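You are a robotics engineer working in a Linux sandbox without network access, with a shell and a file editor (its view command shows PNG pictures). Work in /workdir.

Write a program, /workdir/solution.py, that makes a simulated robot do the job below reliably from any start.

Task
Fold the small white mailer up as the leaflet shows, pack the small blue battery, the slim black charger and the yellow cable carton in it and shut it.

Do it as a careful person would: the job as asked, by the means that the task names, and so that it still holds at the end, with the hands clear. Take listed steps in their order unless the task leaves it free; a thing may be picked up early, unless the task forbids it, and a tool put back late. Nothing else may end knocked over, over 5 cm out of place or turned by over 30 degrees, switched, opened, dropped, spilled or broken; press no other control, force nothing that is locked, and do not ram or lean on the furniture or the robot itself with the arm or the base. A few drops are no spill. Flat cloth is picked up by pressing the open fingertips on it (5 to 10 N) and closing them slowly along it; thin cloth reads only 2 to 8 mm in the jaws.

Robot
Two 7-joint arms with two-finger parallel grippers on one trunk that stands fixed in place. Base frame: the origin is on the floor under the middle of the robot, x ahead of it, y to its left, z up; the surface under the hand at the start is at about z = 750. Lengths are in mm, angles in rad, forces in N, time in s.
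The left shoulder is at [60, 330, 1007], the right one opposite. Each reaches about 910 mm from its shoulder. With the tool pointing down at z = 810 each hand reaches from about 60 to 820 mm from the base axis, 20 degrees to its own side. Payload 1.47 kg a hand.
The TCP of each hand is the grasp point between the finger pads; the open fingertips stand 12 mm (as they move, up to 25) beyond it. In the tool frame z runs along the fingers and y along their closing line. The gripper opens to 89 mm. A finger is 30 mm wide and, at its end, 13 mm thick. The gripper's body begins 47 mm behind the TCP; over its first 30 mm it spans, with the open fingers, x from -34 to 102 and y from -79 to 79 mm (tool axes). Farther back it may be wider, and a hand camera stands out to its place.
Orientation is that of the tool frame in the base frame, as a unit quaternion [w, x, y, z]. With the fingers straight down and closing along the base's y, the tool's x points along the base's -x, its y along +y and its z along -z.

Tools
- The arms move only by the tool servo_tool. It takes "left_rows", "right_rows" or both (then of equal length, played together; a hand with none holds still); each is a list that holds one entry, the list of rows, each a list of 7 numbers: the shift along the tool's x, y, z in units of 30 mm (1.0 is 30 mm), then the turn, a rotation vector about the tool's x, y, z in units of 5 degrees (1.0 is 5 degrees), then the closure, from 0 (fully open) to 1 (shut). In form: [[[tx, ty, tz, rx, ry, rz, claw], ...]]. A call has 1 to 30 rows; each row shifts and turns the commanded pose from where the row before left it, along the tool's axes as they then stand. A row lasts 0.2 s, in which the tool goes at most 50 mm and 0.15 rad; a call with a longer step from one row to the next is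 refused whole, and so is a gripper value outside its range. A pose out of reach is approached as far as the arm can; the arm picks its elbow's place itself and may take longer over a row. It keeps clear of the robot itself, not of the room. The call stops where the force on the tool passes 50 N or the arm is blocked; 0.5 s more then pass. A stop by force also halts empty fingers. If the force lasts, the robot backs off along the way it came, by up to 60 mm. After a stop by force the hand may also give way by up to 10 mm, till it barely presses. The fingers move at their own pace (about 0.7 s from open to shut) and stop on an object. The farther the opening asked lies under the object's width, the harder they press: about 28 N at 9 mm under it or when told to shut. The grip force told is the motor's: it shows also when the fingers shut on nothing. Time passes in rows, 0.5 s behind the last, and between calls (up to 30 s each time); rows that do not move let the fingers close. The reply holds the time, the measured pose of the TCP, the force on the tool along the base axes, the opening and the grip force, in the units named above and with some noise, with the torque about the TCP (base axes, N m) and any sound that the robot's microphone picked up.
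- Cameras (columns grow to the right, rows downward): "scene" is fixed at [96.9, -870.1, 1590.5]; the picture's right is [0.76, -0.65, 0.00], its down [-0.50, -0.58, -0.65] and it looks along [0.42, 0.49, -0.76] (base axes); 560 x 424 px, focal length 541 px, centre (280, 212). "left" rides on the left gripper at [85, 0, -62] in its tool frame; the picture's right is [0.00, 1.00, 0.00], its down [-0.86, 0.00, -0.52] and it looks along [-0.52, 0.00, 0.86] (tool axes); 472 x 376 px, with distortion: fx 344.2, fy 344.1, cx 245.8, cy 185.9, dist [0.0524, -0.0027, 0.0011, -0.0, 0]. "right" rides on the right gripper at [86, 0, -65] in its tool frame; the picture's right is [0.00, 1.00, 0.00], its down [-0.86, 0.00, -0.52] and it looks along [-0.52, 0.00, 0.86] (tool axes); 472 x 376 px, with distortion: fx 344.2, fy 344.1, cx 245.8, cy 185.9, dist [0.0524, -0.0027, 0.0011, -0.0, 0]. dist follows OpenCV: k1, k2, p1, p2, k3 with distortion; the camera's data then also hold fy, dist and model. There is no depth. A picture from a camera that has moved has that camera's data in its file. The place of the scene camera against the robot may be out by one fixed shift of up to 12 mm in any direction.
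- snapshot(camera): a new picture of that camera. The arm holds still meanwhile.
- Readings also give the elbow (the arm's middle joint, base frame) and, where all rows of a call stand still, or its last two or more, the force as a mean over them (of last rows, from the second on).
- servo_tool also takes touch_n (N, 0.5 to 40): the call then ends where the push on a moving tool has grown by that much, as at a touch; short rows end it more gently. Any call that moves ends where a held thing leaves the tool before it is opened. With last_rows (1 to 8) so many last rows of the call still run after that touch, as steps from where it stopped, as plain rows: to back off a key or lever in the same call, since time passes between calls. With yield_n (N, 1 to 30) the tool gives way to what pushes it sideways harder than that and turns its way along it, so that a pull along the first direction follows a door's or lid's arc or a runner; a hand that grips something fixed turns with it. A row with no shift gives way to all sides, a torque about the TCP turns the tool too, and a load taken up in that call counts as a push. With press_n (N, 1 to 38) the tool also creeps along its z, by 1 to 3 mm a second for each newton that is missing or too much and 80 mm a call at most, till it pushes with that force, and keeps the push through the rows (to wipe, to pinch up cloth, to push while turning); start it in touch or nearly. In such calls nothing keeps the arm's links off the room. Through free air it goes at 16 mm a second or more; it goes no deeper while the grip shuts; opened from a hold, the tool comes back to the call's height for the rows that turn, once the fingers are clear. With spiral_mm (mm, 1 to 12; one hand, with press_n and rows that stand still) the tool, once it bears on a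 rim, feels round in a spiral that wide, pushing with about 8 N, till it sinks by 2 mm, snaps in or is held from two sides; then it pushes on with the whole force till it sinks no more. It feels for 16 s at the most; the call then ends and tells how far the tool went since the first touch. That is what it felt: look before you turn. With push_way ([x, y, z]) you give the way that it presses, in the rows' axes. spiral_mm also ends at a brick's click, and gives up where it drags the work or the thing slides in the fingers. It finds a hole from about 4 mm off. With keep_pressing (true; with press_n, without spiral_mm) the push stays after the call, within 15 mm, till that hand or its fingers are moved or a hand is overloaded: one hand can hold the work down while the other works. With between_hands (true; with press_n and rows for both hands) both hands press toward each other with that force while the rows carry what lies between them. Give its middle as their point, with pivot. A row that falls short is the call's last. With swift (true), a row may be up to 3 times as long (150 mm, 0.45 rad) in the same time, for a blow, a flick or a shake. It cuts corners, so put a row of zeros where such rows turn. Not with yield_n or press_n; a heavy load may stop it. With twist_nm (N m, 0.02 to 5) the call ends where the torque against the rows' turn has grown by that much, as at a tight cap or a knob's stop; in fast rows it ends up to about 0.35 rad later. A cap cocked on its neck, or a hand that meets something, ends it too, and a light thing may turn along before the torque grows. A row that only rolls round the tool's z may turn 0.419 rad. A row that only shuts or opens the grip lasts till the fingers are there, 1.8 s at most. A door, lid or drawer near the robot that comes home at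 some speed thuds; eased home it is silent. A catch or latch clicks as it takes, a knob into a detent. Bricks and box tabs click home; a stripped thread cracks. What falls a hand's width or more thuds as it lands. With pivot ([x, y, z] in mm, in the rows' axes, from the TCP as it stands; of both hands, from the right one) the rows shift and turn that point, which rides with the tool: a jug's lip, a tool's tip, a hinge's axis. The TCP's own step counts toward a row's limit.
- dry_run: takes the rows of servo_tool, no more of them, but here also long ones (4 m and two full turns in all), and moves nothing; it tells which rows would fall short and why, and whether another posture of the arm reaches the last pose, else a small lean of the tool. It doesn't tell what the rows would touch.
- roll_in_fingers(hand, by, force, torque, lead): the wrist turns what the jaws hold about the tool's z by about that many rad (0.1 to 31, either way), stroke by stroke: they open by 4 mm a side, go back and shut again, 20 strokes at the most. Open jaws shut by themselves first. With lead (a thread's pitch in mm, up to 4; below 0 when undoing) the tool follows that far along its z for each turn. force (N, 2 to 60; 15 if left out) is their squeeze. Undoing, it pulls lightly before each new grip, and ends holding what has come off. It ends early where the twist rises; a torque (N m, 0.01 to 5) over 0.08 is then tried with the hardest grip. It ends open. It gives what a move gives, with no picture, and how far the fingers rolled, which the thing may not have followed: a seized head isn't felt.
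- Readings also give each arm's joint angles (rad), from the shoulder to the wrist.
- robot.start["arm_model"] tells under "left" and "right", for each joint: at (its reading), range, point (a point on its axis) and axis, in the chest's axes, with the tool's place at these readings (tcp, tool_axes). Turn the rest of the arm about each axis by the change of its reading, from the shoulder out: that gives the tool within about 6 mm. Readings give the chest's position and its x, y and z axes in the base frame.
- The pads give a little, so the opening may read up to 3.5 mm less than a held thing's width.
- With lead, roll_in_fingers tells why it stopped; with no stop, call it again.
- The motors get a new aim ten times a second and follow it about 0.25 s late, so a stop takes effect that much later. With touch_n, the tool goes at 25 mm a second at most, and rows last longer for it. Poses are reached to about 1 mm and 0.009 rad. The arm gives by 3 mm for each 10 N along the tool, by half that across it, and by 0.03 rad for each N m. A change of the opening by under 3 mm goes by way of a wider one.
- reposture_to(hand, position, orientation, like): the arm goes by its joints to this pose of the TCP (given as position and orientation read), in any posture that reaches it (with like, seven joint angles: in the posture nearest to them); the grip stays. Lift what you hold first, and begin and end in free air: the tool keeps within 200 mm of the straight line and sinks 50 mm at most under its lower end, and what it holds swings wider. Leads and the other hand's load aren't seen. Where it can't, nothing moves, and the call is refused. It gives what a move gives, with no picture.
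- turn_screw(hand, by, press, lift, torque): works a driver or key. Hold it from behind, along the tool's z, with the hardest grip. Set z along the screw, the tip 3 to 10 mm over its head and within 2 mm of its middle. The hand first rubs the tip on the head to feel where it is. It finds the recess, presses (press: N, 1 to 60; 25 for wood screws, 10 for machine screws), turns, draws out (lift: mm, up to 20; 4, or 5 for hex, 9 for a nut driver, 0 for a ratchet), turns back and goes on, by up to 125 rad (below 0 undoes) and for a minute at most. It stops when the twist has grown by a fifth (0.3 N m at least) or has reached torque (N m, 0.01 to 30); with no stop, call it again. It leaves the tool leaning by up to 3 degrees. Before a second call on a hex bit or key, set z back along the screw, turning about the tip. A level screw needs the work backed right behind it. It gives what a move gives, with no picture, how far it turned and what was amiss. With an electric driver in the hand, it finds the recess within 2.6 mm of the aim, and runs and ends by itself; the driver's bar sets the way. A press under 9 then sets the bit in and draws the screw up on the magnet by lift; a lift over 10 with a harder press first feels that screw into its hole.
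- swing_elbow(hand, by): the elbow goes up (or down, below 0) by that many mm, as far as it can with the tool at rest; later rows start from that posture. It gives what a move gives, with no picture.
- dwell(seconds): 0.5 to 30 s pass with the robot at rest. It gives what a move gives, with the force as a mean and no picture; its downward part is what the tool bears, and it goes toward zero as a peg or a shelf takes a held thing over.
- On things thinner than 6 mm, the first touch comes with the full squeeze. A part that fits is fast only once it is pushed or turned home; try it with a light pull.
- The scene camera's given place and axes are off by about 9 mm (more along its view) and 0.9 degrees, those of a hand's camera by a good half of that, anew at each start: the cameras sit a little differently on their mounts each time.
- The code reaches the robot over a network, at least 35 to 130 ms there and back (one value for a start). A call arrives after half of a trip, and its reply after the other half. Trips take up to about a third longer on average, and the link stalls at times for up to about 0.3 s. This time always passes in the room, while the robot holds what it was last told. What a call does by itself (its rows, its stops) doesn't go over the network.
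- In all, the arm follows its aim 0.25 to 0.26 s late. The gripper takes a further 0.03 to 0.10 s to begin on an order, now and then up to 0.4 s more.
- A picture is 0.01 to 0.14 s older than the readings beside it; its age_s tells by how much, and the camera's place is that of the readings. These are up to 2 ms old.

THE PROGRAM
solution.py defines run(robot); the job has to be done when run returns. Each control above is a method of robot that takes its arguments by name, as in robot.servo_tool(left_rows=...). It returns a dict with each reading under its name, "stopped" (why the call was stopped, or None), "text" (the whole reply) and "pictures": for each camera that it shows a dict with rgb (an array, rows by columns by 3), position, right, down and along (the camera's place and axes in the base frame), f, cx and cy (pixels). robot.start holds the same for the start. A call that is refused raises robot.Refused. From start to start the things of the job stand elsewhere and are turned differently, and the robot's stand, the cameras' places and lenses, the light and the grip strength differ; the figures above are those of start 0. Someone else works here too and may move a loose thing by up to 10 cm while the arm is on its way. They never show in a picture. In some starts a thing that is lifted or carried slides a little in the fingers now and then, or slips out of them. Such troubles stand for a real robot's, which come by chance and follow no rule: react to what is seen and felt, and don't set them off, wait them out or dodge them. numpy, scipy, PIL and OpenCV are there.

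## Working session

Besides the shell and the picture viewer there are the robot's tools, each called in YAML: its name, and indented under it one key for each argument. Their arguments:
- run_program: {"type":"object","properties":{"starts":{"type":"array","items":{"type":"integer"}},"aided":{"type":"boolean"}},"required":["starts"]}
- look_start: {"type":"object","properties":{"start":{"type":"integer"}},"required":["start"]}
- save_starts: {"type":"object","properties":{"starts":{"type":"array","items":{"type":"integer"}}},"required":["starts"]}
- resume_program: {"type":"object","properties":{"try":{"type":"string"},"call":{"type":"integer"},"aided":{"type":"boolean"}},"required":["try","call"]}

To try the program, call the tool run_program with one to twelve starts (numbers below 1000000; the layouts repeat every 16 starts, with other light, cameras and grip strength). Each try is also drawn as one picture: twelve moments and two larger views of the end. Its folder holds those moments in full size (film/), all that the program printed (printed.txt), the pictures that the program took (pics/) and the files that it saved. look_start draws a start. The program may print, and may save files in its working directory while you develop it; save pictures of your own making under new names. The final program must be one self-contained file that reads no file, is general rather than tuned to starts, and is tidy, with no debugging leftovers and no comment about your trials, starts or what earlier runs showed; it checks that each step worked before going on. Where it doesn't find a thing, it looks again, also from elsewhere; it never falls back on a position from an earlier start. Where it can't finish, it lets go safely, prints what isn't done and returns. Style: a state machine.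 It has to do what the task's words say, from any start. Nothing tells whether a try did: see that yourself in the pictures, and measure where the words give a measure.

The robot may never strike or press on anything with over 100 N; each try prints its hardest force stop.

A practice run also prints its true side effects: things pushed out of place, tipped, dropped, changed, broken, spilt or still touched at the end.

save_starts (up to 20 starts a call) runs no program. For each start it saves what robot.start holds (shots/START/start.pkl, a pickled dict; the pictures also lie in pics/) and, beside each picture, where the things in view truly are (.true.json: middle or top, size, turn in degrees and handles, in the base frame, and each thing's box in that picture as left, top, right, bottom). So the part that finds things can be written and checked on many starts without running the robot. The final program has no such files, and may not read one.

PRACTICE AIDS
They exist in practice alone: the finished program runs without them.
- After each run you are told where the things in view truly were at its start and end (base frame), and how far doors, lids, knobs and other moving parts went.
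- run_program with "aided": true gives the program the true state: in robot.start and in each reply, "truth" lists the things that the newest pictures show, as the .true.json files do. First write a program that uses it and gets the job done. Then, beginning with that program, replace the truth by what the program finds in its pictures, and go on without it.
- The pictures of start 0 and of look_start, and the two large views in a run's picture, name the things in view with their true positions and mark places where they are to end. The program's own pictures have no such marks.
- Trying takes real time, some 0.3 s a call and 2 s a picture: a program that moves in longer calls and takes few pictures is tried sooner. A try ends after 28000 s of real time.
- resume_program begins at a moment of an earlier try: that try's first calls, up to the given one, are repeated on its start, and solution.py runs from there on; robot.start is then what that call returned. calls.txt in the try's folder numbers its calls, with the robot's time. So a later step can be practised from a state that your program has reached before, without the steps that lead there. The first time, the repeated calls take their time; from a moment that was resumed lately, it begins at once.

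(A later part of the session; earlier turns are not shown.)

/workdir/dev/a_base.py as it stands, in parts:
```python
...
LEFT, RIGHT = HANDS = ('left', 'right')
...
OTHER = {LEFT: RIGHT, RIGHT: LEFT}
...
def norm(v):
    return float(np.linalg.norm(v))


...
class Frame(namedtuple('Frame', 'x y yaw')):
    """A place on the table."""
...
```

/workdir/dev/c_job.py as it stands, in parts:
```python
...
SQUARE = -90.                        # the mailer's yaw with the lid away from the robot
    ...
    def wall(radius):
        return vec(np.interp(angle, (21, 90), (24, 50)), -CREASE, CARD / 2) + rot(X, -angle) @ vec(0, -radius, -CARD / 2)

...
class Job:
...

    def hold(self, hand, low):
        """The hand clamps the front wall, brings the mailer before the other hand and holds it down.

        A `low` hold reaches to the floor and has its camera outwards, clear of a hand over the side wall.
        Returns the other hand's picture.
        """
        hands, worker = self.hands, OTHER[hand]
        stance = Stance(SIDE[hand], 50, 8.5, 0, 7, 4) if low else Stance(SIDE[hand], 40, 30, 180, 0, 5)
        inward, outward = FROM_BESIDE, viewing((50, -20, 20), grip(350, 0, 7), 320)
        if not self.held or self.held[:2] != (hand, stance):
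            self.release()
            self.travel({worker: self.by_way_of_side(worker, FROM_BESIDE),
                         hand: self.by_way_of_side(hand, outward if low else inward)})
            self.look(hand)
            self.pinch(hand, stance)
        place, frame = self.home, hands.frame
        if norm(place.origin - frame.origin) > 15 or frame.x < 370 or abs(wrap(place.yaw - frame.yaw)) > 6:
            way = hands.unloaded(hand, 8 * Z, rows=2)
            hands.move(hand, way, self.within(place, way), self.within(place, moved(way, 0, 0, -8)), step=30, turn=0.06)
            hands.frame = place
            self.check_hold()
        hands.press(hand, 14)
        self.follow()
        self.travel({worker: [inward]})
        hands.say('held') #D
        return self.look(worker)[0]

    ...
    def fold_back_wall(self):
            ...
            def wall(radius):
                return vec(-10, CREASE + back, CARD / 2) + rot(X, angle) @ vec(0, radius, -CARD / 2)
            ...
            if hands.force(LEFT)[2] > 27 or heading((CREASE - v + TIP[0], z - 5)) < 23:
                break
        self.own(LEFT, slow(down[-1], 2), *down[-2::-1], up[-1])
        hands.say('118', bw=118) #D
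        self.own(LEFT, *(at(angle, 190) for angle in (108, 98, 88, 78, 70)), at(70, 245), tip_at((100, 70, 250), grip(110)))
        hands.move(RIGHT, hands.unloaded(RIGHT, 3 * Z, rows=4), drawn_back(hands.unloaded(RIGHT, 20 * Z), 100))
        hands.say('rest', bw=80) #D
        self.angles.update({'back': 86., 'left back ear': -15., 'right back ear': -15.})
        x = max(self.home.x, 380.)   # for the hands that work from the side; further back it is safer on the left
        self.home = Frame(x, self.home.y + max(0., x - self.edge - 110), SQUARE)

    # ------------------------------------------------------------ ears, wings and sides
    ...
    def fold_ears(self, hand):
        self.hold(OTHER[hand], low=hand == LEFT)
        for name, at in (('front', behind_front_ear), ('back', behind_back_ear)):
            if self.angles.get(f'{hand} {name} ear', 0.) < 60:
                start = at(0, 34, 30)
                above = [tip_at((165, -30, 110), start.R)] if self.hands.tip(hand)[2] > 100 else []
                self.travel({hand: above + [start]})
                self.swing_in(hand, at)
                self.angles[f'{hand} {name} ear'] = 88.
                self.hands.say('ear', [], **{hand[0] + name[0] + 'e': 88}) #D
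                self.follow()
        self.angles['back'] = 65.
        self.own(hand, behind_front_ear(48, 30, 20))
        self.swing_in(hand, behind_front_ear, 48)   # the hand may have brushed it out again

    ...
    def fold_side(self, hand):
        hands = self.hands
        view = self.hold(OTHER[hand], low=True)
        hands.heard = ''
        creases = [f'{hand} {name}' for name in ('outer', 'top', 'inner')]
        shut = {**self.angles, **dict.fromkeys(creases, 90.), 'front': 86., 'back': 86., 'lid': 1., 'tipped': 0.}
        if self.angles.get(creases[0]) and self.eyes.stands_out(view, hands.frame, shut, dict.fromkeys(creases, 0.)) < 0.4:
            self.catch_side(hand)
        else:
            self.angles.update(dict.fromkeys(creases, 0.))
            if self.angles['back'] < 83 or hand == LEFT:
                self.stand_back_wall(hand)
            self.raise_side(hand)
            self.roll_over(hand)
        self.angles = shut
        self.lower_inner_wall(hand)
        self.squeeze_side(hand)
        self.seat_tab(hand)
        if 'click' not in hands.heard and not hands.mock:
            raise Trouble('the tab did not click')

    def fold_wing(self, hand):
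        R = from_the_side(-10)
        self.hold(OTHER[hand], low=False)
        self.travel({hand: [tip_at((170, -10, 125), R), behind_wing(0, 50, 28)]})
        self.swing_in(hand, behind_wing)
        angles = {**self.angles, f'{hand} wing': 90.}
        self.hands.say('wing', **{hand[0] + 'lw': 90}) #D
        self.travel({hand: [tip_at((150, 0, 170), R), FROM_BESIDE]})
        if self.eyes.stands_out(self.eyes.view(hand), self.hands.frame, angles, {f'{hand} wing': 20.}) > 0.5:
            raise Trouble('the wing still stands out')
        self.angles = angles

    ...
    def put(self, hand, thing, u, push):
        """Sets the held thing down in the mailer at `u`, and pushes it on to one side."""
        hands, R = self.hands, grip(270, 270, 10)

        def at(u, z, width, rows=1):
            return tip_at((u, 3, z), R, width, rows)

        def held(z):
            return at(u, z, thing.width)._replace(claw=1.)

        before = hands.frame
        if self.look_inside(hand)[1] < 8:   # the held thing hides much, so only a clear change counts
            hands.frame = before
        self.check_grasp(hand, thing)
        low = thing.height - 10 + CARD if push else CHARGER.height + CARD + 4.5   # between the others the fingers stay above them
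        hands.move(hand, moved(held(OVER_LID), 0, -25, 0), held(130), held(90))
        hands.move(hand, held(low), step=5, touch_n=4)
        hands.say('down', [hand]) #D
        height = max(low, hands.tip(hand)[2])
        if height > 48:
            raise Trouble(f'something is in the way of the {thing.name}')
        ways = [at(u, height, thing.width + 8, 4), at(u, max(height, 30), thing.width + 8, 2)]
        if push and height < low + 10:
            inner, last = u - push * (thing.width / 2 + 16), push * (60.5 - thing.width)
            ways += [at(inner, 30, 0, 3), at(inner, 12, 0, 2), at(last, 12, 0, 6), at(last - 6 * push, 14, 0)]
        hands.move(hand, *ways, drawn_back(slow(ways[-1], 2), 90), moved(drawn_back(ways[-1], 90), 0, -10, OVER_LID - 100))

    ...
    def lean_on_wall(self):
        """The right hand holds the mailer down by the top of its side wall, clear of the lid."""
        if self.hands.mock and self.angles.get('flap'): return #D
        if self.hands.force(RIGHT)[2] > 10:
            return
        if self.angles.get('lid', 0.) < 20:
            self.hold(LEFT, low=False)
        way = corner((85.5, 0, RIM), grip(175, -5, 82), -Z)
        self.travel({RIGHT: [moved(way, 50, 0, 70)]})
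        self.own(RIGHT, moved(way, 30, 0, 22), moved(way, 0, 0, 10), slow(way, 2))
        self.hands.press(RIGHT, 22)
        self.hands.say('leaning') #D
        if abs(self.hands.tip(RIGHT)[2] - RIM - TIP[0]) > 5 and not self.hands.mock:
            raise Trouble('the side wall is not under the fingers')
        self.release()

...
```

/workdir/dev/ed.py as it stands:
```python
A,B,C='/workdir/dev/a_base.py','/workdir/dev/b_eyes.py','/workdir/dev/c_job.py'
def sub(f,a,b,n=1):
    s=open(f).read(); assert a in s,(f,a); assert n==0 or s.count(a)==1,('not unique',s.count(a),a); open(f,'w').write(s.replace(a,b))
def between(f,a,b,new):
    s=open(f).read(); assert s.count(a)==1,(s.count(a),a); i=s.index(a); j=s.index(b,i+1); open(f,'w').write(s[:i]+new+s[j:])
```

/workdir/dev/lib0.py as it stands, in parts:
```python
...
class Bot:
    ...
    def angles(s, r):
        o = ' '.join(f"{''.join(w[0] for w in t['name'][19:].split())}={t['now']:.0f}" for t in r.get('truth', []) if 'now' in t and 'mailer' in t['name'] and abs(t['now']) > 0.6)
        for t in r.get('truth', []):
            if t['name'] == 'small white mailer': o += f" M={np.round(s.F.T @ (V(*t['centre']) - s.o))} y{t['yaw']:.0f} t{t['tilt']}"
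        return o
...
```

```bash
cd /workdir && cat dev/b_eyes.py; cat dev/build.sh; cat dev/x2.py; cat runs/069_start32/calls.txt | tail -30 | cut -c1-200
```

```text
# ---------------------------------------------------------------- the mailer and the things

CARD = 2.8
CREASE = 51.6      # of the front and the back wall, from the middle of the floor
WALL = 62.7
LID = 99.6
RIM = 66.          # height of the folded side walls
SIDE_WALL = 84.8   # their middle

Panel = namedtuple('Panel', 'parent hinge axis outline')


def mailer_panels():
    """The panels as they lie in the flat blank, parents first."""
    def symmetric(half):
        return half + [(-x, y) for x, y in reversed(half)]

    panels = {
        'floor': Panel(None, (0, 0), X, symmetric([(88.2, -CREASE), (88.2, CREASE)])),
        'front': Panel('floor', (0, -CREASE), -X,
                       symmetric([(84.7, -CREASE), (84.7, -114.4), (10.5, -114.4), (7.4, -107), (0.5, -104)])),
        'back': Panel('floor', (0, CREASE), X, symmetric([(84.7, CREASE), (84.7, 114.4)])),
        'lid': Panel('back', (0, 114.4), X, symmetric([(77.3, 114.4), (77.3, 214)])),
        'flap': Panel('lid', (0, 214), X, symmetric([(72, 214), (72, 250), (69, 260), (62, 266.5), (52, 269)]))}
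    ear = [(84.7, 54.3), (130, 54.3), (132.5, 57), (132.5, 95.5), (107.5, 110.3), (84.7, 111.3)]
    wing = [(77.3, 116.5), (88, 118), (100, 124), (112, 134), (122, 146), (130.5, 159), (130.5, 186.5), (77.3, 205)]
    for hand, side in SIDE.items():
        for name, parent, outline in (
                ('outer', 'floor', [(88.2, -52), (151.3, -52), (151.3, 52), (88.2, 52)]),
                ('top', hand + ' outer', [(151.3, -48.5), (158.1, -48.5), (158.1, 48.5), (151.3, 48.5)]),
                ('inner', hand + ' top', [(158.1, -48.2), (217.7, -45.3), (217.7, 45.3), (158.1, 48.2)]),
                ('front ear', 'front', [(x, -y) for x, y in ear]),
                ('back ear', 'back', ear),
                ('wing', 'lid', wing)):
            panels[f'{hand} {name}'] = Panel(parent, (side * outline[0][0], 0), -side * Y,
                                             [(side * x, y) for x, y in outline])
    return panels


PANELS = mailer_panels()


def folded(angles):
    """Each panel's outline and normal with the creases at these angles."""
    tipped = rot(-X, angles.get('tipped', 0.))   # the lid's weight can tip the floor up about its back crease
    placed, faces = {None: (tipped, CREASE * (Y - tipped @ Y))}, {}
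    for name, panel in PANELS.items():
        R, shift = placed[panel.parent]
        turn, hinge = rot(panel.axis, angles.get(name, 0.)), vec(*panel.hinge, CARD / 2)
        R, shift = placed[name] = R @ turn, R @ (hinge - turn @ hinge) + shift
        faces[name] = np.array([vec(*point, CARD / 2) for point in panel.outline]) @ R.T + shift, R[:, 2]
    return faces


Thing = namedtuple('Thing', 'name colour width length height label')   # label: the width of the print on its top
BATTERY = Thing('small blue battery', 'blue', 55., 71., 19., 42.)
CHARGER = Thing('slim black charger', 'black', 36., 56., 16., 10.)
CARTON = Thing('yellow cable carton', 'yellow', 40., 75., 16., 12.)


# ---------------------------------------------------------------- sight

def paleness(colours):
    """About 1 for card, and 0.5 for the table."""
    return colours[..., 2] / colours[..., 1]


class View:
    """A hand camera's picture.  `mount` corrects the camera's given place: a shift and a turn in its own axes."""

    def __init__(self, hand, picture, mount):
        self.hand, self.picture, self.mount = hand, picture, mount
        self.axes = np.array([picture['right'], picture['down'], picture['along']], float).T
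        self.rgb = cv2.GaussianBlur(np.asarray(picture['rgb'], np.float32), (0, 0), 0.7) + 2
        red, green, blue = cv2.split(self.rgb)
        self.pale = paleness(self.rgb)
        wood = (self.pale < 0.62) & (green > 30)
        self.level = float(np.median(green[wood])) if wood.sum() > 2000 else 0.6 * float(np.median(green))
        lit = ramp(green / self.level, 0.45, 0.65)
        self.card = ramp(self.pale, 0.66, 0.78) * ramp(self.pale, 1.35, 1.2) * lit
        self.table = ramp(self.pale, 0.72, 0.6) * ramp(green / self.level, 0.3, 0.45) * ramp(red / green, 0.95, 1.05)

    def is_table(self, colours):
        return (paleness(colours) < 0.68) & (colours[..., 0] > colours[..., 1]) & (colours[..., 1] > 0.2 * self.level)

    @property
    def eye(self):
        return vec(*self.picture['position']) + self.axes @ self.mount[:3]

    def project(self, points):
        picture = self.picture
        seen = (points - self.eye) @ (self.axes @ expm(self.mount[3:] / 400))
        depth = np.maximum(seen[..., 2], 1.)
        x, y = np.clip(seen[..., 0] / depth, -3, 3), np.clip(seen[..., 1] / depth, -3, 3)
        k1, k2, p1, p2, k3 = picture.get('dist', (0, 0, 0, 0, 0))
        r2 = x * x + y * y
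        near = np.minimum(r2, 1.)
        gain = 1 + near * (k1 + near * (k2 + near * k3))
        x, y = x * gain + 2 * p1 * x * y + p2 * (r2 + 2 * x * x), y * gain + p1 * (r2 + 2 * y * y) + 2 * p2 * x * y
        return np.stack([picture['cx'] + picture['f'] * x, picture['cy'] + picture.get('fy', picture['f']) * y], -1)

    @staticmethod
    def sample(image, pixels):
        """The image at a two-dimensional array of pixels; 0 outside of it."""
        return cv2.remap(np.asarray(image, np.float32), pixels.astype(np.float32), None, cv2.INTER_LINEAR)

    def plan(self, image, middle, cells, cell, height=0.):
        """The image laid on the table: a square map whose rows run along the base's x."""
        steps = np.arange(-cells, cells + 1) * cell
        x, y = np.meshgrid(middle[0] + steps, middle[1] + steps, indexing='ij')
        return self.sample(image, self.project(np.stack([x, y, np.full_like(x, TABLE + height)], -1)))

    def on_table(self, points):
        """The places on the table that the points hide."""
        eye = self.eye
        return eye + (points - eye) * (eye[2] - TABLE) / np.maximum(eye[2] - points[..., 2:], 20)

    def mask(self, outlines):
        mask = np.zeros(self.pale.shape, np.uint8)
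        for outline in outlines:
            cv2.fillPoly(mask, [np.round(8 * self.project(outline)).astype(np.int32)], 1, shift=3)
        return mask

    def smoothed(self, image, how, place, length):
        """The image without its dark (how: closing) or bright (opening) details under this length at a place."""
        size = 1 + 2 * round(length / 2 * self.picture['f'] / norm(vec(*place[:2], TABLE) - self.eye))
        return cv2.morphologyEx(np.asarray(image, np.float32), how, np.ones((size, size)))

    def colour(self, name, place, packed):
        """How much each pixel looks like one of the things, as it lies on the table or in the mailer."""
        red, green, blue = cv2.split(self.rgb)
        bluish = ramp((blue - red) / self.level, 0.18, 0.33)
        if name == 'blue':
            return bluish
        if name == 'black':
            shade, grey = green / self.smoothed(green, cv2.MORPH_CLOSE, place, 55), ramp(self.pale, 0.62, 0.76) * (1 - bluish)
            if packed:
                return grey * ramp(shade, 0.7, 0.5)
            return np.maximum(grey * ramp(green / self.level, 1.3, 1.1), ramp(shade, 0.5, 0.35) * (1 - bluish))
        yellowish = ramp(self.pale, 0.66, 0.56)
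        if packed:
            return yellowish
        wood = self.pale < 0.66
        chroma = np.where(wood, green - blue, np.median((green - blue)[wood]) if wood.any() else 1.)
        around = self.smoothed(self.smoothed(chroma, cv2.MORPH_CLOSE, place, 10), cv2.MORPH_OPEN, place, 55)
        return yellowish * ramp(chroma / (around + 1), 1.1, 1.3)


def search(views, images, outlines, middle, span, yaws, cell, ring):
    """Lays a thing's silhouette on the table at all places and yaws, and returns the best score and place.

    `images(view)` gives the evidence for lying inside the silhouette and in a ring around it.
    """
    reach = max(np.abs(outline[:, :2]).max() for outline in outlines)
    half, cells = int((1.5 * reach + 40 + ring) / cell), int(span / cell)
    maps = [[view.plan(image, middle, half + cells, cell) for image in images(view)] for view in views]
    disc = cv2.getStructuringElement(cv2.MORPH_ELLIPSE, (2 * round(ring / cell) + 1,) * 2)
    best = (-math.inf, None)
    for yaw in yaws:
        frame, scores = Frame(*middle[:2], yaw), 0.
        for view, (within, around) in zip(views, maps):
            inside = np.zeros((2 * half + 1,) * 2, np.uint8)
            for outline in outlines:
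                points = (view.on_table(frame.world(outline)) - frame.origin)[:, 1::-1] / cell + half
                cv2.fillPoly(inside, [np.round(8 * points).astype(np.int32)], 1, shift=3)
            for image, shape in ((within, inside), (around, cv2.dilate(inside, disc) - inside)):
                weights = shape.astype(np.float32) / max(1, int(shape.sum()))
                scores = scores + cv2.matchTemplate(image, weights, cv2.TM_CCORR) / (2 * len(views))
        index = np.unravel_index(scores.argmax(), scores.shape)
        if scores[index] > best[0]:
            best = float(scores[index]), Frame(*(vec(*middle[:2]) + (vec(*index) - cells) * cell), yaw)
    return best


class Eyes:
    """Finds the mailer and the things with the hand cameras, which it first calibrates on the flat blank."""

    SHAKY = {'front': 6., 'back': 10., 'lid': 8., 'tipped': 10.}   # creases whose angle is fitted too, and how far it may be off

    def __init__(self, robot):
        self.robot = robot
        self.mount = {hand: np.zeros(6) for hand in HANDS}

    def view(self, hand, reply=None):
        reply = reply or self.robot.snapshot(camera=hand)
        BOT.note(reply); BOT.calls += 'clock' not in reply #D
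        return View(hand, reply['pictures'][hand], self.mount[hand])

    @staticmethod
    def rim(view, frame, faces, spacing=6.):
        """Points along the outermost edges of the panels as the camera sees them, and which way these run."""
        eye, points, along = frame.local(view.eye), [], []
        for outline, normal in faces.values():
            runs = np.roll(outline, -1, 0) - outline
            sight = np.cross(runs, outline - eye)
            faces_out = np.sign((sight * (outline - outline.mean(0))).sum(1) * (sight @ normal))
            for start, run in zip(outline + np.outer(faces_out, normal) * CARD / 2, runs):
                count = max(1, int(norm(run) / spacing + 1e-6))
                points.append(start + (np.arange(count)[:, None] + 0.5) / count * run)
                along.append(np.tile(run / norm(run), (count, 1)))
        return frame.world(np.vstack(points)), np.vstack(along) @ frame.axes.T

    def edges(self, view, frame, faces, reach):
        """Looks across the expected silhouette for the step from card to table.

        Returns which points of the rim found it, their outward normals and the step's pixels, and
        how many points could have found it.
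        """
        points, along = self.rim(view, frame, faces)
        pixels = view.project(points)
        tangent = view.project(points + along) - pixels
        tangent /= np.linalg.norm(tangent, axis=1, keepdims=True) + 1e-9
        normal = tangent[:, ::-1] * (1, -1)
        mask = view.mask(frame.world(outline + way * CARD / 2 * up) for outline, up in faces.values() for way in (-1, 1))
        across = vec(-4, -2.5, 2.5, 4)[:, None]
        covered = view.sample(mask, pixels[:, None] + normal[:, None] * across).reshape(-1, 2, 2).mean(2)
        normal *= np.where(covered[:, :1] > covered[:, 1:], 1, -1)
        size = vec(*mask.shape[::-1])
        chosen = np.flatnonzero((covered.max(1) > 0.9) & (covered.min(1) < 0.1) & (abs(pixels - size / 2) < size / 2 - 6).all(1))
        if not len(chosen):
            return chosen, normal[:0], pixels[:0], 0
        pixels, normal, tangent = pixels[chosen], normal[chosen], tangent[chosen]
        offsets = np.arange(-reach - 5, reach + 5.1, 0.5)
        line = pixels[:, None] + normal[:, None] * offsets[:, None]
        colours = sum(view.sample(view.rgb, line + k * tangent[:, None]) for k in (-2, -1, 0, 1, 2)) / 5 + 0.1
        bands = cv2.blur(colours, (5, 1))
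        inside, outside = bands[:, 4:-16], bands[:, 16:-4]
        step = (paleness(inside) - paleness(outside)) * (paleness(inside) > 0.62) * view.is_table(outside) \
            * (inside[..., 1] > 0.35 * view.level)
        contrast = (inside - outside) / np.linalg.norm(inside - outside + 1e-3, axis=2, keepdims=True)
        slope = ((colours[:, 8:-12] - colours[:, 12:-8]) * contrast).sum(2) * (step > np.maximum(0.13, 0.7 * step.max(1, keepdims=True)))
        peak = np.clip(slope.argmax(1), 1, slope.shape[1] - 2)
        before, at, after = (slope[np.arange(len(peak)), peak + k] for k in (-1, 0, 1))
        found = (at > 0) & (at >= before) & (at >= after)
        offset = offsets[peak + 10] + 0.25 * (after - before) / np.maximum(2 * at - before - after, 1e-6)
        visible = view.is_table(bands[:, [len(offsets) // 2 - 8, len(offsets) // 2 + 8]]).any(1)
        self.expected = chosen[visible] #D
        return chosen[found], normal[found], (pixels + normal * offset[:, None])[found], int((visible | found).sum())

    def fit(self, views, frame, angles, calibrate=False, reaches=(20, 12, 7, 4, 3)):
        """Moves the model's silhouette onto the one seen.  Returns the place, the angles and the matching share."""
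        shaky = [name for name in self.SHAKY if angles.get('back' if name == 'lid' else name)]
        hands = sorted({view.hand for view in views}) if calibrate else []
        values = np.r_[frame, 0., [angles.get(name, 0.) for name in shaky], np.ravel([self.mount[h] for h in hands])]
        prior = np.r_[values[:4 + len(shaky)], np.zeros(6 * len(hands))]
        slack = 0.3 if angles.get('left outer') else 1.   # a folded side steadies the walls
        spread = np.r_[8, 8, 4, 0.4, [slack * self.SHAKY[name] for name in shaky], [3, 3, 9, 2.5, 2.5, 2.5] * len(hands)]

        def model(values):
            for hand, mount in zip(hands, values[4 + len(shaky):].reshape(-1, 6)):
                self.mount[hand][:] = mount
            bent = {**angles, **dict(zip(shaky, values[4:]))}
            return Frame(*values[:3]), folded(bent), bent

        def misses(values, seen):
            place, faces, _ = model(values)
            return np.concatenate([((view.project(self.rim(view, place, faces)[0][chosen]) - pixels) * normal).sum(1)
                                   for view, (chosen, normal, pixels, _) in zip(views, seen)]) + values[3]

        for reach in reaches:
            seen = [self.edges(view, *model(values)[:2], reach) for view in views]
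            miss = misses(values, seen)
            if len(miss) < 15:
                return frame, angles, 0.
            slope = np.array([(misses(values + 0.1 * change, seen) - miss) / 0.1 for change in np.eye(len(values))]).T
            update = np.zeros(len(values))
            for scale in (reach, reach / 2, reach / 4, reach / 4):
                weight = 0.5 / (1 + ((miss + slope @ update) / scale) ** 2)
                update = np.linalg.solve(slope.T @ (slope * weight[:, None]) + np.diag(spread ** -2.),
                                         (prior - values) / spread ** 2 - slope.T @ (weight * miss))
            values = values + update
        miss = misses(values, seen)
        self.last = dict(seen=seen, miss=miss, grow=values[3]) #D
        place, _, bent = model(values)
        return place, bent, (abs(miss) < 1.8).sum() / max(40, sum(count for *_, count in seen))

    def find_mailer(self, views, angles, near=None):
        """Like `fit`, after a search around `near` or all over the table."""
        def images(view):
            return view.card - 2 * view.table, view.table - 0.2 * view.card

        outlines = [outline for outline, _ in folded(angles).values()]
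        yaws = near.yaw + np.arange(-48, 49, 4) if near else np.arange(0, 360, 6)
        place = search(views, images, outlines, near or (500, 30), 150 if near else 340, yaws, 8., 24)[1]
        place = search(views, images, outlines, place, 30, place.yaw + np.arange(-6, 7, 2), 3., 15)[1]
        return self.fit(views, place, angles)

    @staticmethod
    def stands_out(view, frame, angles, changes):
        """The share of card in the place that the mailer would take up besides, if some creases stood otherwise."""
        expected, unfolded = (view.mask(frame.world(outline) for outline, _ in folded(creases).values())
                              for creases in (angles, {**angles, **changes}))
        place = unfolded > cv2.dilate(expected, np.ones((11, 11)))
        log('   stands out', list(changes)[0], place.sum(), view.card[place].sum().round(), view.table[place].sum().round()) #D
        return view.card[place].sum() / (view.card[place].sum() + view.table[place].sum() + 60)

    @staticmethod
    def table_edge(views, before):
        """The x of the table's front edge: a step from floor to table that all views place alike."""
        total = 0.
        for view in views:
            table, top, known = (view.plan(image, (330, 0), 100, 2.) for image in
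                                 (view.table, np.maximum(view.table, view.card), np.ones_like(view.table)))
            total = total + (table[4:] * (1 - top[:-4]) * (known[:-4] > 0.99)).mean(1)
        x = 134. + 2 * np.arange(len(total))
        total = np.convolve(total, np.ones(3), 'same') * (x < before)
        return x[total.argmax()] if total.max() > 0.4 else None

    @staticmethod
    def find_thing(views, thing, near, span, packed=False):
        """The score and the place of a thing; its width lies along the place's yaw."""
        def images(view):
            colour = view.colour(thing.colour, near, packed)
            whole = view.smoothed(colour, cv2.MORPH_CLOSE, near, thing.label)
            ground = (1 - colour) * (ramp(view.pale, 0.86, 0.74) if span > 100 else 1)   # a wide search keeps to bare table
            return 2 * whole - 1, 2 * ground - 1

        top = np.array([(x * thing.width / 2, y * thing.length / 2, thing.height)
                        for x, y in ((-1, -1), (1, -1), (1, 1), (-1, 1))])
        low = top - thing.height * Z * (0.3 if thing is CARTON else 1)   # the carton's sides are as dark as the table
        outlines = [top] + [np.array([top[i - 1], top[i], low[i], low[i - 1]]) for i in range(4)]
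        place = search(views, images, outlines, near, span, range(0, 180, 12), 3., 9)[1]
        return search(views, images, outlines, place, 12, place.yaw + np.arange(-9, 9.1, 1.5), 1., 7)

#!/bin/bash
cd /workdir/dev; cat "$@" > /workdir/solution.py; python3 -m py_compile /workdir/solution.py

def begin(robot, held=None, **angles):
    job = Job(robot); hands = job.hands
    for h in HANDS: job.eyes.view(h)
    t = hands.truth['small white mailer']; hands.frame = Frame(*t['centre'][:2], t['yaw']); job.home = Frame(max(380, hands.frame.x), hands.frame.y, SQUARE); job.edge = 280
    job.angles = angles
    if held: job.held = Hold(held, Stance(SIDE[held], 50, 8.5, 0, 7, 4), vec(hands.tip(held)[0], -CREASE - .6, 0))
    hands.say('begin')
    return job

BOX = {'front': 86., 'back': 86., 'lid': 1., **{f'{h} {n}': 90. for h in HANDS for n in ('outer', 'top', 'inner', 'front ear', 'back ear')}}
def run(robot):
    job = begin(robot, **BOX)
    job.eyes.mount['left'][:] = [-0.3, -3.5, -9.8, 2.3, -0.2, 3.6]; job.eyes.mount['right'][:] = [2.8, 1.5, 5.4, 0.3, -1.2, 1.6]
    log('== go')
    job.fold_side(RIGHT)
211 428.7 s servo_tool
212 429.7 s servo_tool
213 430.7 s servo_tool
214 431.5 s servo_tool
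215 431.6 s snapshot
216 437.2 s servo_tool
217 438.6 s servo_tool
218 442.3 s reposture_to
219 446.0 s reposture_to
220 447.3 s servo_tool
221 449.2 s servo_tool
222 452.2 s servo_tool
223 454.0 s servo_tool
224 455.8 s servo_tool
225 457.6 s servo_tool
226 460.8 s servo_tool
227 463.7 s servo_tool
228 465.3 s servo_tool
229 468.2 s servo_tool
230 471.1 s servo_tool
231 472.7 s servo_tool
232 475.6 s servo_tool
233 478.5 s servo_tool
234 480.1 s servo_tool
235 482.3 s servo_tool
236 483.8 s servo_tool
237 484.8 s servo_tool
238 485.8 s servo_tool
239 486.8 s servo_tool
240 488.0 s servo_tool
```

```bash
cd /workdir && grep -n -i "heard\|ODD" runs/069_start32/log.txt | head; tail -5 runs/069_start32/printed.txt; for r in 068_start32 068_start33 068_start38 068_start40 068_start41 068_start43 068_start44 068_start47; do echo == $r; grep -n -i "heard\|== fold the .* side\|TROUBLE" runs/$r/log.txt | cut -c1-140 | head -12; done
```

```text
    job.fold_side(RIGHT)
    ~~~~~~~~~~~~~^^^^^^^
  File "solution.py", line 1452, in fold_side
    raise Trouble('the tab did not click')
<run_path>.Trouble: the tab did not click
== 068_start32
77:== fold the left side cpu 41
89:   ODD 154 ['heard: click'] 
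94:== fold the right side cpu 42
113:TROUBLE the side wall was not in the fingers
114:[196] trouble t=530 l(-50 -54 4)F(-3 -3 14)w2.8 r(72 -5 97)F(1 -0 0)w30.3 fw=86 lbe=89 lfe=89 liw=86 low=90 lwt=93 rfe=88 riw=38 rwt=57 
116:== fold the right side cpu 45
122:TROUBLE the arm stopped (stopped in row 6 (right hand): the force on the tool passed its limit at 50 N (the readings are from after the 
123:[217] trouble t=567 l(-52 -52 8)F(-2 -0 3)w2.7 r(80 -8 55)F(4 -2 10)w38.9 fw=86 lfe=89 liw=87 low=90 lwt=93 rbe=116 rfe=115 riw=37 row=4
125:== fold the right side cpu 48
131:TROUBLE the arm stopped (stopped in row 6 (right hand): the force on the tool passed its limit at 50 N (the readings are from after the 
132:[235] trouble t=603 l(-53 -53 7)F(-3 -1 1)w3.0 r(82 -9 55)F(3 -2 8)w38.1 fw=86 lfe=89 liw=87 low=90 lwt=92 rbe=123 rfe=121 riw=40 row=40
134:== fold the right side cpu 51
== 068_start33
79:== fold the left side cpu 42
94:   ODD 160 ['heard: click'] 
100:== fold the right side cpu 44
116:   ODD 198 ['heard: click'] 
154:TROUBLE the small blue battery is not in the fingers
155:[270] trouble t=568 l(-186 284 5)F(-0 -0 0) r(221 10 243)F(-0 0 0) bw=87 lbe=89 rbe=89 rfe=89 riw=87 row=90 rwt=93 M(1 3 1) y-1 t0
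== 068_start38
79:== fold the left side cpu 40
91:   ODD 148 ['heard: click'] 
96:== fold the right side cpu 41
111:   ODD 185 ['heard: click'] 
== 068_start40
77:== fold the left side cpu 37
90:   ODD 152 ['heard: click'] 
96:== fold the right side cpu 38
113:   ODD 192 ['heard: click'] 
== 068_start41
77:== fold the left side cpu 41
90:   ODD 155 ['heard: click'] 
95:== fold the right side cpu 42
114:   ODD 199 ['heard: click'] 
== 068_start43
77:== fold the left side cpu 39
93:   ODD 151 ['heard: click'] 
98:== fold the right side cpu 40
118:   ODD 196 ['heard: click'] 
156:TROUBLE something is in the way of the small blue battery
157:[278] trouble t=613 l(-183 286 10)F(-1 -0 -2)w55.5 r(217 15 246)F(1 0 0) bw=85 lbe=89 rbe=89 rfe=89 riw=89 row=90 rwt=90 M(-0 7 1) y-0 t
164:TROUBLE the arm stopped (stopped (left hand): the held thing left the tool; the commanded pose is now the measured one)
165:[298] trouble t=652 l(-76 163 244)F(1 -0 1) r(219 9 248)F(0 -0 -0) bw=85 lbe=89 lwt=91 rbe=89 rfe=89 riw=89 row=90 rwt=90 M(-0 7 1) y-0 
173:TROUBLE something is in the way of the small blue battery
174:[317] trouble t=688 l(-130 220 8)F(0 -1 -1)w54.8 r(217 10 245)F(-0 0 -1) bw=85 lbe=89 lfe=89 liw=89 low=90 lwt=91 rwt=90 M(-0 8 1) y-0 t
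182:   ODD 337 ['heard: thud', 'stopped in row 16 (left hand): the held thing left the tool; the commanded pose is now the measured one'] 
183:TROUBLE something is in the way of the small blue battery
== 068_start44
78:== fold the left side cpu 38
93:   ODD 155 ['heard: click'] 
99:== fold the right side cpu 40
114:   ODD 192 ['heard: click'] 
== 068_start47
77:== fold the left side cpu 40
85:TROUBLE the arm stopped (stopped in row 7 (left hand): the arm was blocked (forearm on something outside); the commanded pose is now the 
86:[146] trouble t=310 l(-145 -18 86)F(-1 -1 0) r(49 -52 7)F(-0 1 -0)w2.7 bw=84 fw=85 lbe=91 lfe=97 liw=5 low=62 lwt=5 rbe=92 rfe=97 M(-2 0 
96:== fold the left side cpu 42
141:   ODD 184 ['heard: click', 'hardest press of base, trunk or arm so far: 58 N'] 
152:== fold the right side cpu 44
189:   ODD 221 ['heard: click', 'hardest press of base, trunk or arm so far: 58 N'] 
274:TROUBLE the small blue battery is not where it was
275:[291] trouble t=626 l(-281 209 136)F(-0 -1 -1)w78.9 r(220 9 245)F(-0 0 -0) lbe=89 llw=6 rbe=89 rfe=89 riw=87 row=90 rwt=92 M(-0 2 1) y-1
290:TROUBLE the small blue battery is not where it was
291:[306] trouble t=654 l(-282 209 139)F(-1 -0 -0)w78.8 r(219 11 246)F(-0 -0 -0) bw=84 lbe=89 liw=89 llw=6 low=90 lwt=90 rbe=89 riw=87 row=9
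306:TROUBLE the small blue battery is not where it was
```

```bash
cd /workdir && dev/part.sh 068_start32 "fold the right side" zzz 230 | head -24; grep -c . runs/069_start32/log.txt; head -12 runs/069_start32/log.txt | cut -c1-250; ls runs/069_start32; cat dev/part.sh
```

```text
== fold the right side cpu 42
[161] released r(51 -60 100)F(-1 0 1)w41.4 fw=86 liw=86 lwt=93 rfe=97 M(-1 1 1) y0
   [169] look share 0.88 moved (-1.1 0.9 0.5) at [341.0, -33.0, 270.0] {'front': 89, 'back': 87, 'lid': 1, 'tipped': 0} err (-0.2 0.2 0.4)
[172] pinched l(-50 -52 8)F(0 0 0)w2.9 bw=86 fw=86 liw=86 lwt=93 rfe=97 M(1 0 2) y-0
[175] held l(-50 -52 8)F(-4 -3 16)w2.9 r(182 -39 189)F(0 0 1) bw=86 fw=86 liw=86 lwt=93 rfe=97 M(2 0 2) y-0
   [176] look share 0.90 moved (-2.0 1.2 0.5) at [342.0, -30.0, 271.0] {'front': 85, 'back': 86, 'lid': 2, 'tipped': 0} err (-3.5 1.4 0.8)
[177] aloft l(-51 -54 16)F(0 1 0)w2.9 r(253 -20 17)F(0 -1 1) bw=86 fw=86 liw=86 lwt=93 rfe=97 M(0 -2 19) y-0 t10
[179] lifted l(-49 -53 9)F(-1 -1 0)w2.9 r(195 -21 42)F(2 1 0) bw=86 fw=86 liw=86 lwt=93 rfe=97 riw=6 row=24 rwt=7 M(3 -1 2) y-0
[181] raised l(-48 -52 7)F(2 3 10)w2.9 r(91 -20 95)F(1 0 -1) fw=85 liw=86 lwt=93 rfe=97 riw=7 rwt=8 M(3 -1 2) y-0
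[182] turned l(-48 -52 7)F(-1 0 16)w2.9 r(97 -12 98)F(1 0 0) fw=85 liw=86 lwt=93 rfe=97 riw=6 rwt=8 M(3 -1 2) y-0
[183] opened l(-49 -52 7)F(1 0 10)w2.9 r(78 -18 75)F(0 1 4)w48.0 fw=85 liw=86 lwt=93 rfe=97 riw=8 row=80 rwt=71 M(2 -1 1) y-0
[184] over l(-49 -52 7)F(0 -1 15)w2.9 r(65 -11 44)F(0 -1 5)w50.5 fw=85 liw=86 lwt=93 rbe=101 rfe=100 riw=29 rwt=87 M(2 -1 1) y-0
[185] low l(-49 -52 7)F(-2 -1 16)w2.9 r(67 -10 20)F(3 -6 27)w47.8 fw=85 liw=86 lwt=93 rbe=95 rfe=95 riw=51 rwt=95 M(2 -1 1) y-0
[187] squeezed l(-48 -52 5)F(4 3 5)w3.3 r(77 -7 21)F(-3 -6 37)w30.9 fw=85 liw=86 lwt=93 riw=67 rwt=95 M(2 0 1) y1 t0 tabl(80.6 0.2) tabr(61.9 3.4)
[188] sq eased l(-47 -52 5)F(6 3 2)w3.3 r(75 -6 21)F(-10 -7 34)w29.9 fw=85 liw=86 lwt=93 riw=66 rwt=96 M(3 0 2) y1 t0 tabl(80.6 0.2) tabr(61.5 3.4)
[190] squeezed l(-46 -52 5)F(8 4 1)w3.3 r(76 -6 21)F(-9 -6 33)w29.9 fw=85 liw=86 lwt=93 riw=66 rwt=96 M(4 -1 2) y1 t0 tabl(80.7 0.2) tabr(61.4 3.5)
[191] sq eased l(-47 -53 5)F(6 2 2)w3.3 r(75 -5 22)F(-11 -4 33)w29.9 fw=86 liw=86 lwt=93 riw=66 rwt=96 M(3 -1 2) y-0 t0 tabl(80.6 0.2) tabr(61.5 3.4)
[193] squeezed l(-47 -53 4)F(7 3 2)w2.8 r(76 -5 22)F(-9 -4 32)w29.9 fw=86 liw=86 lwt=93 riw=65 rwt=96 M(4 -2 1) y-0 t0 tabl(80.6 0.2) tabr(61.4 3.5)
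[194] sq eased l(-48 -53 4)F(6 2 2)w2.8 r(75 -5 21)F(-11 -4 33)w29.9 fw=86 liw=86 lwt=93 riw=66 rwt=96 M(4 -2 2) y-0 t0 tabl(80.7 0.2) tabr(61.5 3.4)
TROUBLE the side wall was not in the fingers
[196] trouble l(-50 -54 4)F(-3 -3 14)w2.8 r(72 -5 97)F(1 0 0)w30.3 fw=86 liw=86 lwt=93 riw=38 rwt=57 M(1 -3 2) y-0
[197] released l(-50 -60 99)F(0 1 0)w41.4 fw=86 liw=86 lwt=93 riw=38 row=51 rwt=57 M(2 0 1) y-0
== fold the right side cpu 45
   [208] look share 0.84 moved (1.4 -0.3 -0.7) at [337.0, -28.0, 270.0] {'front': 86, 'back': 86, 'lid': 1, 'tipped': 0} err (-0.1 -0.7 -0.3)
21
[2] begin t=409 l(-57 -64 224)F(-0 0 0)w57.1 r(75 -2 97)F(1 -0 0)w30.2 bw=86 fw=86 lwt=94 rbe=89 rfe=89 riw=97 row=90 rwt=83 M(0 0 1) y0 t0
== go
   [8] look share 0.90 moved (-0.6 0.2 0.1) at [337.0, -25.0, -90.0] {'front': 86, 'back': 87, 'lid': 1} err (-0.6 0.2 0.1)
[11] pinched t=427 l(-50 -51 8)F(0 -0 0)w3.1 bw=86 fw=86 lbe=89 lfe=89 liw=86 low=90 lwt=94 rfe=89 riw=97 M(2 1 2) y-0 t0
[15] held t=432 l(-50 -52 8)F(-4 1 18)w3.1 r(182 -37 190)F(1 0 1) bw=86 fw=86 lbe=89 lfe=89 liw=86 low=90 lwt=94 rfe=89 riw=97 M(2 0 2) y0 t1
   [16] look share 0.88 moved (-1.9 1.8 0.8) at [382.0, -23.0, -89.0] {'front': 87, 'back': 87, 'lid': 2} err (-3.5 1.4 0.8)
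   stands out right outer 17295 9.0 10599.0
[21] beside t=447 l(-49 -52 7)F(-5 -3 20)w3.1 r(112 -24 68)F(-1 0 -1)w79.7 fw=86 lbe=89 lfe=89 liw=86 low=90 lwt=94 rbe=89 rfe=89 riw=97 row=90 rwt=83 M(2 0 2) y0 t1
[22] caught t=449 l(-49 -52 7)F(-4 -1 19)w3.1 r(71 -25 72)F(-0 -0 -0)w79.7 fw=86 lbe=89 lfe=89 liw=86 low=90 lwt=94 rbe=89 rfe=89 riw=97 row=90 rwt=83 M(2 0 2) y0 t1
[23] opened t=452 l(-50 -51 7)F(-1 4 9)w3.4 r(72 -20 66)F(2 -1 -1)w52.0 fw=86 lfe=89 liw=86 low=90 lwt=94 rbe=91 rfe=91 riw=97 row=90 rwt=83 M(1 1 2) y1 t1
[24] over t=454 l(-50 -52 7)F(-2 1 16)w3.4 r(67 -13 42)F(0 -1 1)w47.8 fw=85 lbe=89 lfe=89 liw=86 low=90 lwt=94 rbe=89 rfe=89 riw=97 row=90 rwt=83 M(1 0 2) y1 t0
[25] low t=456 l(-50 -52 7)F(-3 0 14)w2.7 r(71 -12 9)F(0 0 0)w41.1 fw=85 lbe=89 lfe=89 liw=86 low=90 lwt=94 rbe=89 rfe=89 riw=97 row=90 rwt=82 M(1 0 2) y1 t0
calls.txt
film
film.png
log.txt
look_008.pkl
look_016.pkl
pics
printed.txt
solution.py
#!/bin/bash
# part.sh run_start "from step" "to step" [cols]
awk -v a="== $2" -v b="== $3" 'index($0,a)==1{p=1} p&&index($0,b)==1&&b!=a{exit} p' /workdir/runs/$1/log.txt | sed -E 's/ (l|r)(fe|be|ow)=(8[7-9]|9[0-2])\b//g; s/ t=[0-9]+//; s/ t0$//; s/([ (])-0([ )])/\10\2/g' | cut -c1-${4:-190}
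```

```bash
cd /workdir && PYTHONPATH=dev python3 - <<'E'
from ed import *
sub(C, """        x = max(self.home.x, 380.)   # for the hands that work from the side; further back it is safer on the left
        self.home = Frame(x, self.home.y + max(0., x - self.edge - 110), SQUARE)
""", """        self.home = self.home._replace(x=max(self.home.x, 380.))   # hands that work from the side need more room
""")
sub(C, """        place, frame = self.home, hands.frame
        if norm(""", """        place, frame = self.home, hands.frame
        if worker == RIGHT and not low:   # the further from the table's edge, the more may stand on the right
            place = place._replace(y=place.y + max(0., place.x - self.edge - 110))
        if norm(""")
sub(C, """        hands.heard = ''
        creases = [""", """        creases = [""")
sub(C, """        else:
            self.angles.update(dict.fromkeys(creases, 0.))
""", """        else:
            hands.heard = ''
            self.angles.update(dict.fromkeys(creases, 0.))
""")
E
cat dev/mockall.sh; dev/build.sh a_base.py b_eyes.py c_job.py; time dev/mockall.sh 7 13 2>&1 | cut -c1-220 | tail -40
```

```text
#!/bin/bash
# usage: [STOP=..] mockall.sh starts...
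cd /workdir; printf '%s\n' "$@" | xargs -P2 -I{} sh -c 'OMP_NUM_THREADS=1 OPENBLAS_NUM_THREADS=1 python3 dev/mock.py {} > /tmp/m{}.txt 2>&1'
for n in "$@"; do echo "--- $n"; grep -v "^The mailer" /tmp/m$n.txt | grep -vE "^[0-9]+ fold_front_wall (over|down) t[0-9]+ hh-?[0-9]+$|132 t[0-9]+ l:tf/body4$" | cut -c1-140; done
--- 7
calls 275 t 542 swings 37 max j1,j3 {'left': [62.0, 79.0, 170.0], 'right': [87.0, 65.0, 165.0]}
14 lever  t33 AA114
69 pinch  t132 j4=2.90
76 fold_ears  t142 LEAF14
77 swing_in round 0.0 t147 LEAF12
78 swing_in ear t150 LEAF2
79 fold_ears  t151 LEAF7
82 fold_ears  t160 LEAF4
83 swing_in round 0.0 t164 LEAF12
84 swing_in rest t166 LEAF2
124 roll_over opened t242 lj7=-175
147 raise_side aloft t288 LEAF10
238 hold  t472 l:llw/knuckle-8
263 shut_lid steered t525 j6=0.15 j4=2.97
--- 13
calls 292 t 586 swings 37 max j1,j3 {'left': [60.0, 114.0, 165.0], 'right': [64.0, 85.0, 163.0]}
15 fold_front_wall  t38 ITEM-2
22 fold_front_wall  t49 hh-6
160 roll_over opened t307 rj7=-175
258 hold  t517 l:llw/knuckle-8
real	1m43.163s
user	3m6.451s
sys	0m0.473s
```

```bash
cd /workdir && PYTHONPATH=dev python3 - <<'E'
from ed import *
sub(C, """        if worker == RIGHT and not low:   # the further""", """        if worker == RIGHT and swing:   # the further""")
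sub(C, """    def hold(self, hand, low):""", """    def hold(self, hand, low=False, swing=False):""")
sub(C, """        A `low` hold reaches to the floor and has its camera outwards, clear of a hand over the side wall.
        Returns the other hand's picture.""", """        A `low` hold reaches to the floor and has its camera outwards, clear of a hand over the side wall.
        With `swing` the other hand needs room to swing a panel round.  Returns that hand's picture.""")
sub(C, "self.hold(OTHER[hand], low=hand == LEFT)", "self.hold(OTHER[hand], low=hand == LEFT, swing=True)")
sub(C, "self.hold(OTHER[hand], low=False)", "self.hold(OTHER[hand], swing=True)")
sub(C, "self.hold(LEFT, low=False)", "self.hold(LEFT)")
E
dev/build.sh a_base.py b_eyes.py c_job.py; time dev/mockall.sh 7 2 2>&1 | cut -c1-220 | tail -40
```

```text
--- 7
calls 276 t 544 swings 37 max j1,j3 {'left': [62.0, 79.0, 166.0], 'right': [87.0, 65.0, 165.0]}
14 lever  t33 AA114
69 pinch  t132 j4=2.90
76 fold_ears  t142 LEAF14
77 swing_in round 0.0 t147 LEAF12
78 swing_in ear t150 LEAF2
79 fold_ears  t151 LEAF7
82 fold_ears  t160 LEAF4
83 swing_in round 0.0 t164 LEAF12
84 swing_in rest t166 LEAF2
124 roll_over opened t242 lj7=-175
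147 raise_side aloft t288 LEAF10
238 hold  t472 l:llw/knuckle-8
--- 2
calls 278 t 539 swings 41 max j1,j3 {'left': [82.0, 90.0, 166.0], 'right': [83.0, 105.0, 163.0]}
22 fold_front_wall  t45 hh5
real	1m57.527s
user	3m31.604s
sys	0m0.482s
```

```bash
cd /workdir && dev/part.sh 068_start39 "fold the left side" zzz 200 | head -24; dev/part.sh 068_start43 "pack the charger" zzz 220 | head -34
```

```text
== fold the left side cpu 40
[133] held l(-183 -38 189)F(0 -1 1) r(49 -52 8)F(0 1 16)w3.2 bw=66 fw=85 lfe=96 rfe=96 M(-1 -1 2) y0
   [134] look share 0.94 moved (-0.7 0.7 0.8) at [347.0, 93.0, 271.0] {'front': 87, 'back': 67, 'lid': -1, 'tipped': 0} err (0.8 1.9 0.5)
[136] stood l(-169 91 106)F(0 0 0) r(50 -52 8)F(0 1 14)w3.2 bw=89 fw=85 lfe=96 rfe=96 M(-1 -1 2) y0
[137] aloft l(-254 -17 19)F(0 0 0) r(52 -53 15)F(0 1 1)w2.7 bw=86 fw=82 lfe=96 rfe=96 M(5 0 5) y-1 t4
[139] lifted l(-195 -19 41)F(0 -1 0) r(50 -52 9)F(-1 1 1)w2.9 bw=85 fw=86 lfe=96 rfe=96 M(2 0 2) y-1
[141] raised l(-92 -19 95)F(0 0 0) r(50 -52 8)F(-1 -2 14)w2.9 bw=85 fw=86 lfe=96 rfe=96 M(2 0 2) y-1
[142] turned l(-96 -12 98)F(0 -1 0) r(50 -52 8)F(0 -2 15)w2.9 bw=85 fw=86 lfe=96 rfe=96 M(2 0 2) y-1
[143] opened l(-77 -19 72)F(0 1 0)w47.9 r(50 -52 8)F(0 -2 13)w2.9 bw=85 fw=86 lfe=96 rfe=96 M(2 0 2) y-1
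[144] over l(-67 -12 42)F(0 1 1)w47.9 r(50 -52 8)F(-2 -2 12)w2.9 bw=85 fw=86 lfe=96 rfe=96 M(2 1 2) y-1
[145] low l(-69 -12 9)F(0 0 0)w41.0 r(50 -52 8)F(0 -2 14)w2.9 bw=85 fw=86 lfe=96 rfe=96 M(2 1 2) y-1
[147] squeezed l(-83 -12 7)F(4 -1 0)w3.3 r(50 -51 8)F(-2 0 13)w2.9 bw=85 fw=86 rfe=96 M(2 1 2) y-1
[148] sq eased l(-85 -11 5)F(0 0 0)w10.0 r(50 -51 8)F(-1 -2 13)w2.9 bw=85 fw=86 rfe=96 M(2 1 2) y-1
[150] squeezed l(-84 -12 7)F(2 -3 5)w3.1 r(50 -51 8)F(-1 0 11)w2.9 bw=85 fw=86 rfe=96 M(2 1 1) y-1
[151] sq eased l(-85 -12 5)F(0 0 0)w10.1 r(50 -51 8)F(-1 -1 12)w2.9 bw=85 fw=86 rfe=96 M(2 1 2) y-1
[153] squeezed l(-84 -12 7)F(2 -2 2)w3.0 r(50 -51 8)F(-2 -1 12)w2.9 bw=85 fw=86 rfe=96 M(2 1 1) y-1
[154] sq eased l(-85 -12 6)F(0 0 0)w15.0 r(50 -51 8)F(-1 -1 13)w2.9 bw=85 fw=85 rfe=96 M(2 1 2) y-1
TROUBLE the side wall was not in the fingers
[156] trouble l(-80 -12 85)F(0 1 0)w29.8 r(50 -51 8)F(-1 1 11)w2.9 bw=85 fw=85 rfe=96 M(2 1 1) y-1
[157] released r(50 -61 99)F(-1 0 -0)w42.6 bw=85 fw=73 rfe=96 M(3 0 1) y0
== fold the left side cpu 42
   [164] look share 0.88 moved (2.8 -2.8 -0.0) at [344.0, 91.0, 271.0] {'front': 76, 'back': 85, 'lid': 2, 'tipped': 0} err (-0.6 -2.6 -0.3)
[167] pinched r(51 -52 9)F(0 -1 3)w2.8 bw=84 fw=86 rfe=96 M(1 1 1) y0
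[170] held l(-183 -37 189)F(0 -0 -1) r(51 -52 9)F(2 0 14)w3.0 bw=84 fw=85 rfe=96 M(1 0 2) y0
== pack the charger cpu 43
[200] released l(-52 -60 100)F(0 0 0)w41.8 fw=86 liw=89 lwt=91 riw=89 rwt=90 M(2 -1 1) y-0
   [208] saw small blue battery 0.86 [707.0, 208.0, 18.0] err -1 0 1
   [208] saw slim black charger 0.79 [729.0, -271.0, 44.0] err 1 1 -4
   [208] saw yellow cable carton 0.89 [795.0, -386.0, 99.0] err 0 1 -2
drag slim black charger [ 729. -271.   44.] [ 737. -226.   44.] 12.75 [-2, 42]
   [213] saw slim black charger 0.79 [728.0, -272.0, 45.0] err 0 0 -2
[219] dragged r(266 299 24)F(2 0 9) liw=89 lwt=91 M(2 -1 1) y-0
grasp slim black charger 21 135
   [224] saw slim black charger 0.80 [734.0, -226.0, 46.0] err 1 1 -2
[227] gripped r(256 285 5)F(0 -0 0)w36.2 liw=89 lwt=91 M(2 -1 1) y-0
   [230] look share 0.98 moved (1.0 -2.1 0.4) at [436.0, 17.0, 273.0] {'front': 86, 'back': 85, 'lid': 1, 'tipped': 0} err (-1.3 -1.3 0.6)
[232] down r(-19 5 7)F(0 -0 -1)w36.2 bw=85 fw=86 liw=89 lwt=91 riw=89 M(1 1 1) y-1
   [235] look share 0.94 moved (-1.2 -0.6 -0.2) at [435.0, 18.0, 272.0] {'front': 86, 'back': 84, 'lid': 3, 'tipped': 0} err (-0.4 -2.0 0.4)
   [235] saw slim black charger 0.82 [441.0, 69.0, 93.0] err 1 2 0
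packed [-51.   8.   1.]
== pack the cable carton cpu 56
drag yellow cable carton [ 795. -386.   99.] [ 640. -329.   99.] 2.7258204110342117 [-3, 53]
   [241] saw yellow cable carton 0.96 [794.0, -389.0, 102.0] err -1 -2 1
[247] dragged r(368 199 25)F(1 4 11) liw=89 lwt=91 M(0 2 1) y-0
grasp yellow cable carton 12 12
   [250] saw yellow cable carton 0.68 [636.0, -327.0, 108.0] err -2 2 7
[253] gripped r(356 186 7)F(0 0 -0)w39.7 liw=89 lwt=91 M(0 2 1) y-0
   [256] look share 0.82 moved (-0.2 -1.2 -0.1) at [434.0, 18.0, 272.0] {'front': 86, 'back': 83, 'lid': 3, 'tipped': 0} err (-0.6 -3.2 0.4)
[258] down r(14 4 8)F(-1 0 0)w39.7 bw=85 fw=86 liw=89 lwt=91 riw=89 rwt=90 M(1 3 1) y-0
   [261] look share 0.97 moved (0.2 -0.6 -0.0) at [433.0, 18.0, 272.0] {'front': 86, 'back': 82, 'lid': 4, 'tipped': 0} err (-0.4 -3.7 0.4)
   [261] saw yellow cable carton 0.75 [435.0, -31.0, 96.0] err -1 0 4
packed [49. -0.  4.]
== pack the battery cpu 63
grasp small blue battery 37 108
   [266] saw small blue battery 0.84 [707.0, 211.0, 18.0] err -1 3 1
[269] gripped l(-182 282 10)F(0 0 -1)w55.5 bw=85 riw=89 rwt=90 M(0 4 1) y-0
   [272] look share 0.90 moved (0.5 -2.9 -0.0) at [430.0, 18.0, 272.0] {'front': 86, 'back': 82, 'lid': 3, 'tipped': 0} err (0.2 -6.6 0.3)
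[274] down l(-3 2 45)F(0 -0 0)w55.5 bw=85 fw=86 liw=89 lwt=91 riw=89 rwt=90 M(0 7 1) y-0
```

```bash
cd /workdir && PYTHONPATH=dev python3 - <<'E'
from ed import *
sub(C, "(thing.width / 2 + 16), push", "(thing.width / 2 + 15), push")
E
dev/build.sh a_base.py b_eyes.py c_job.py
```

```text
(no output)
```

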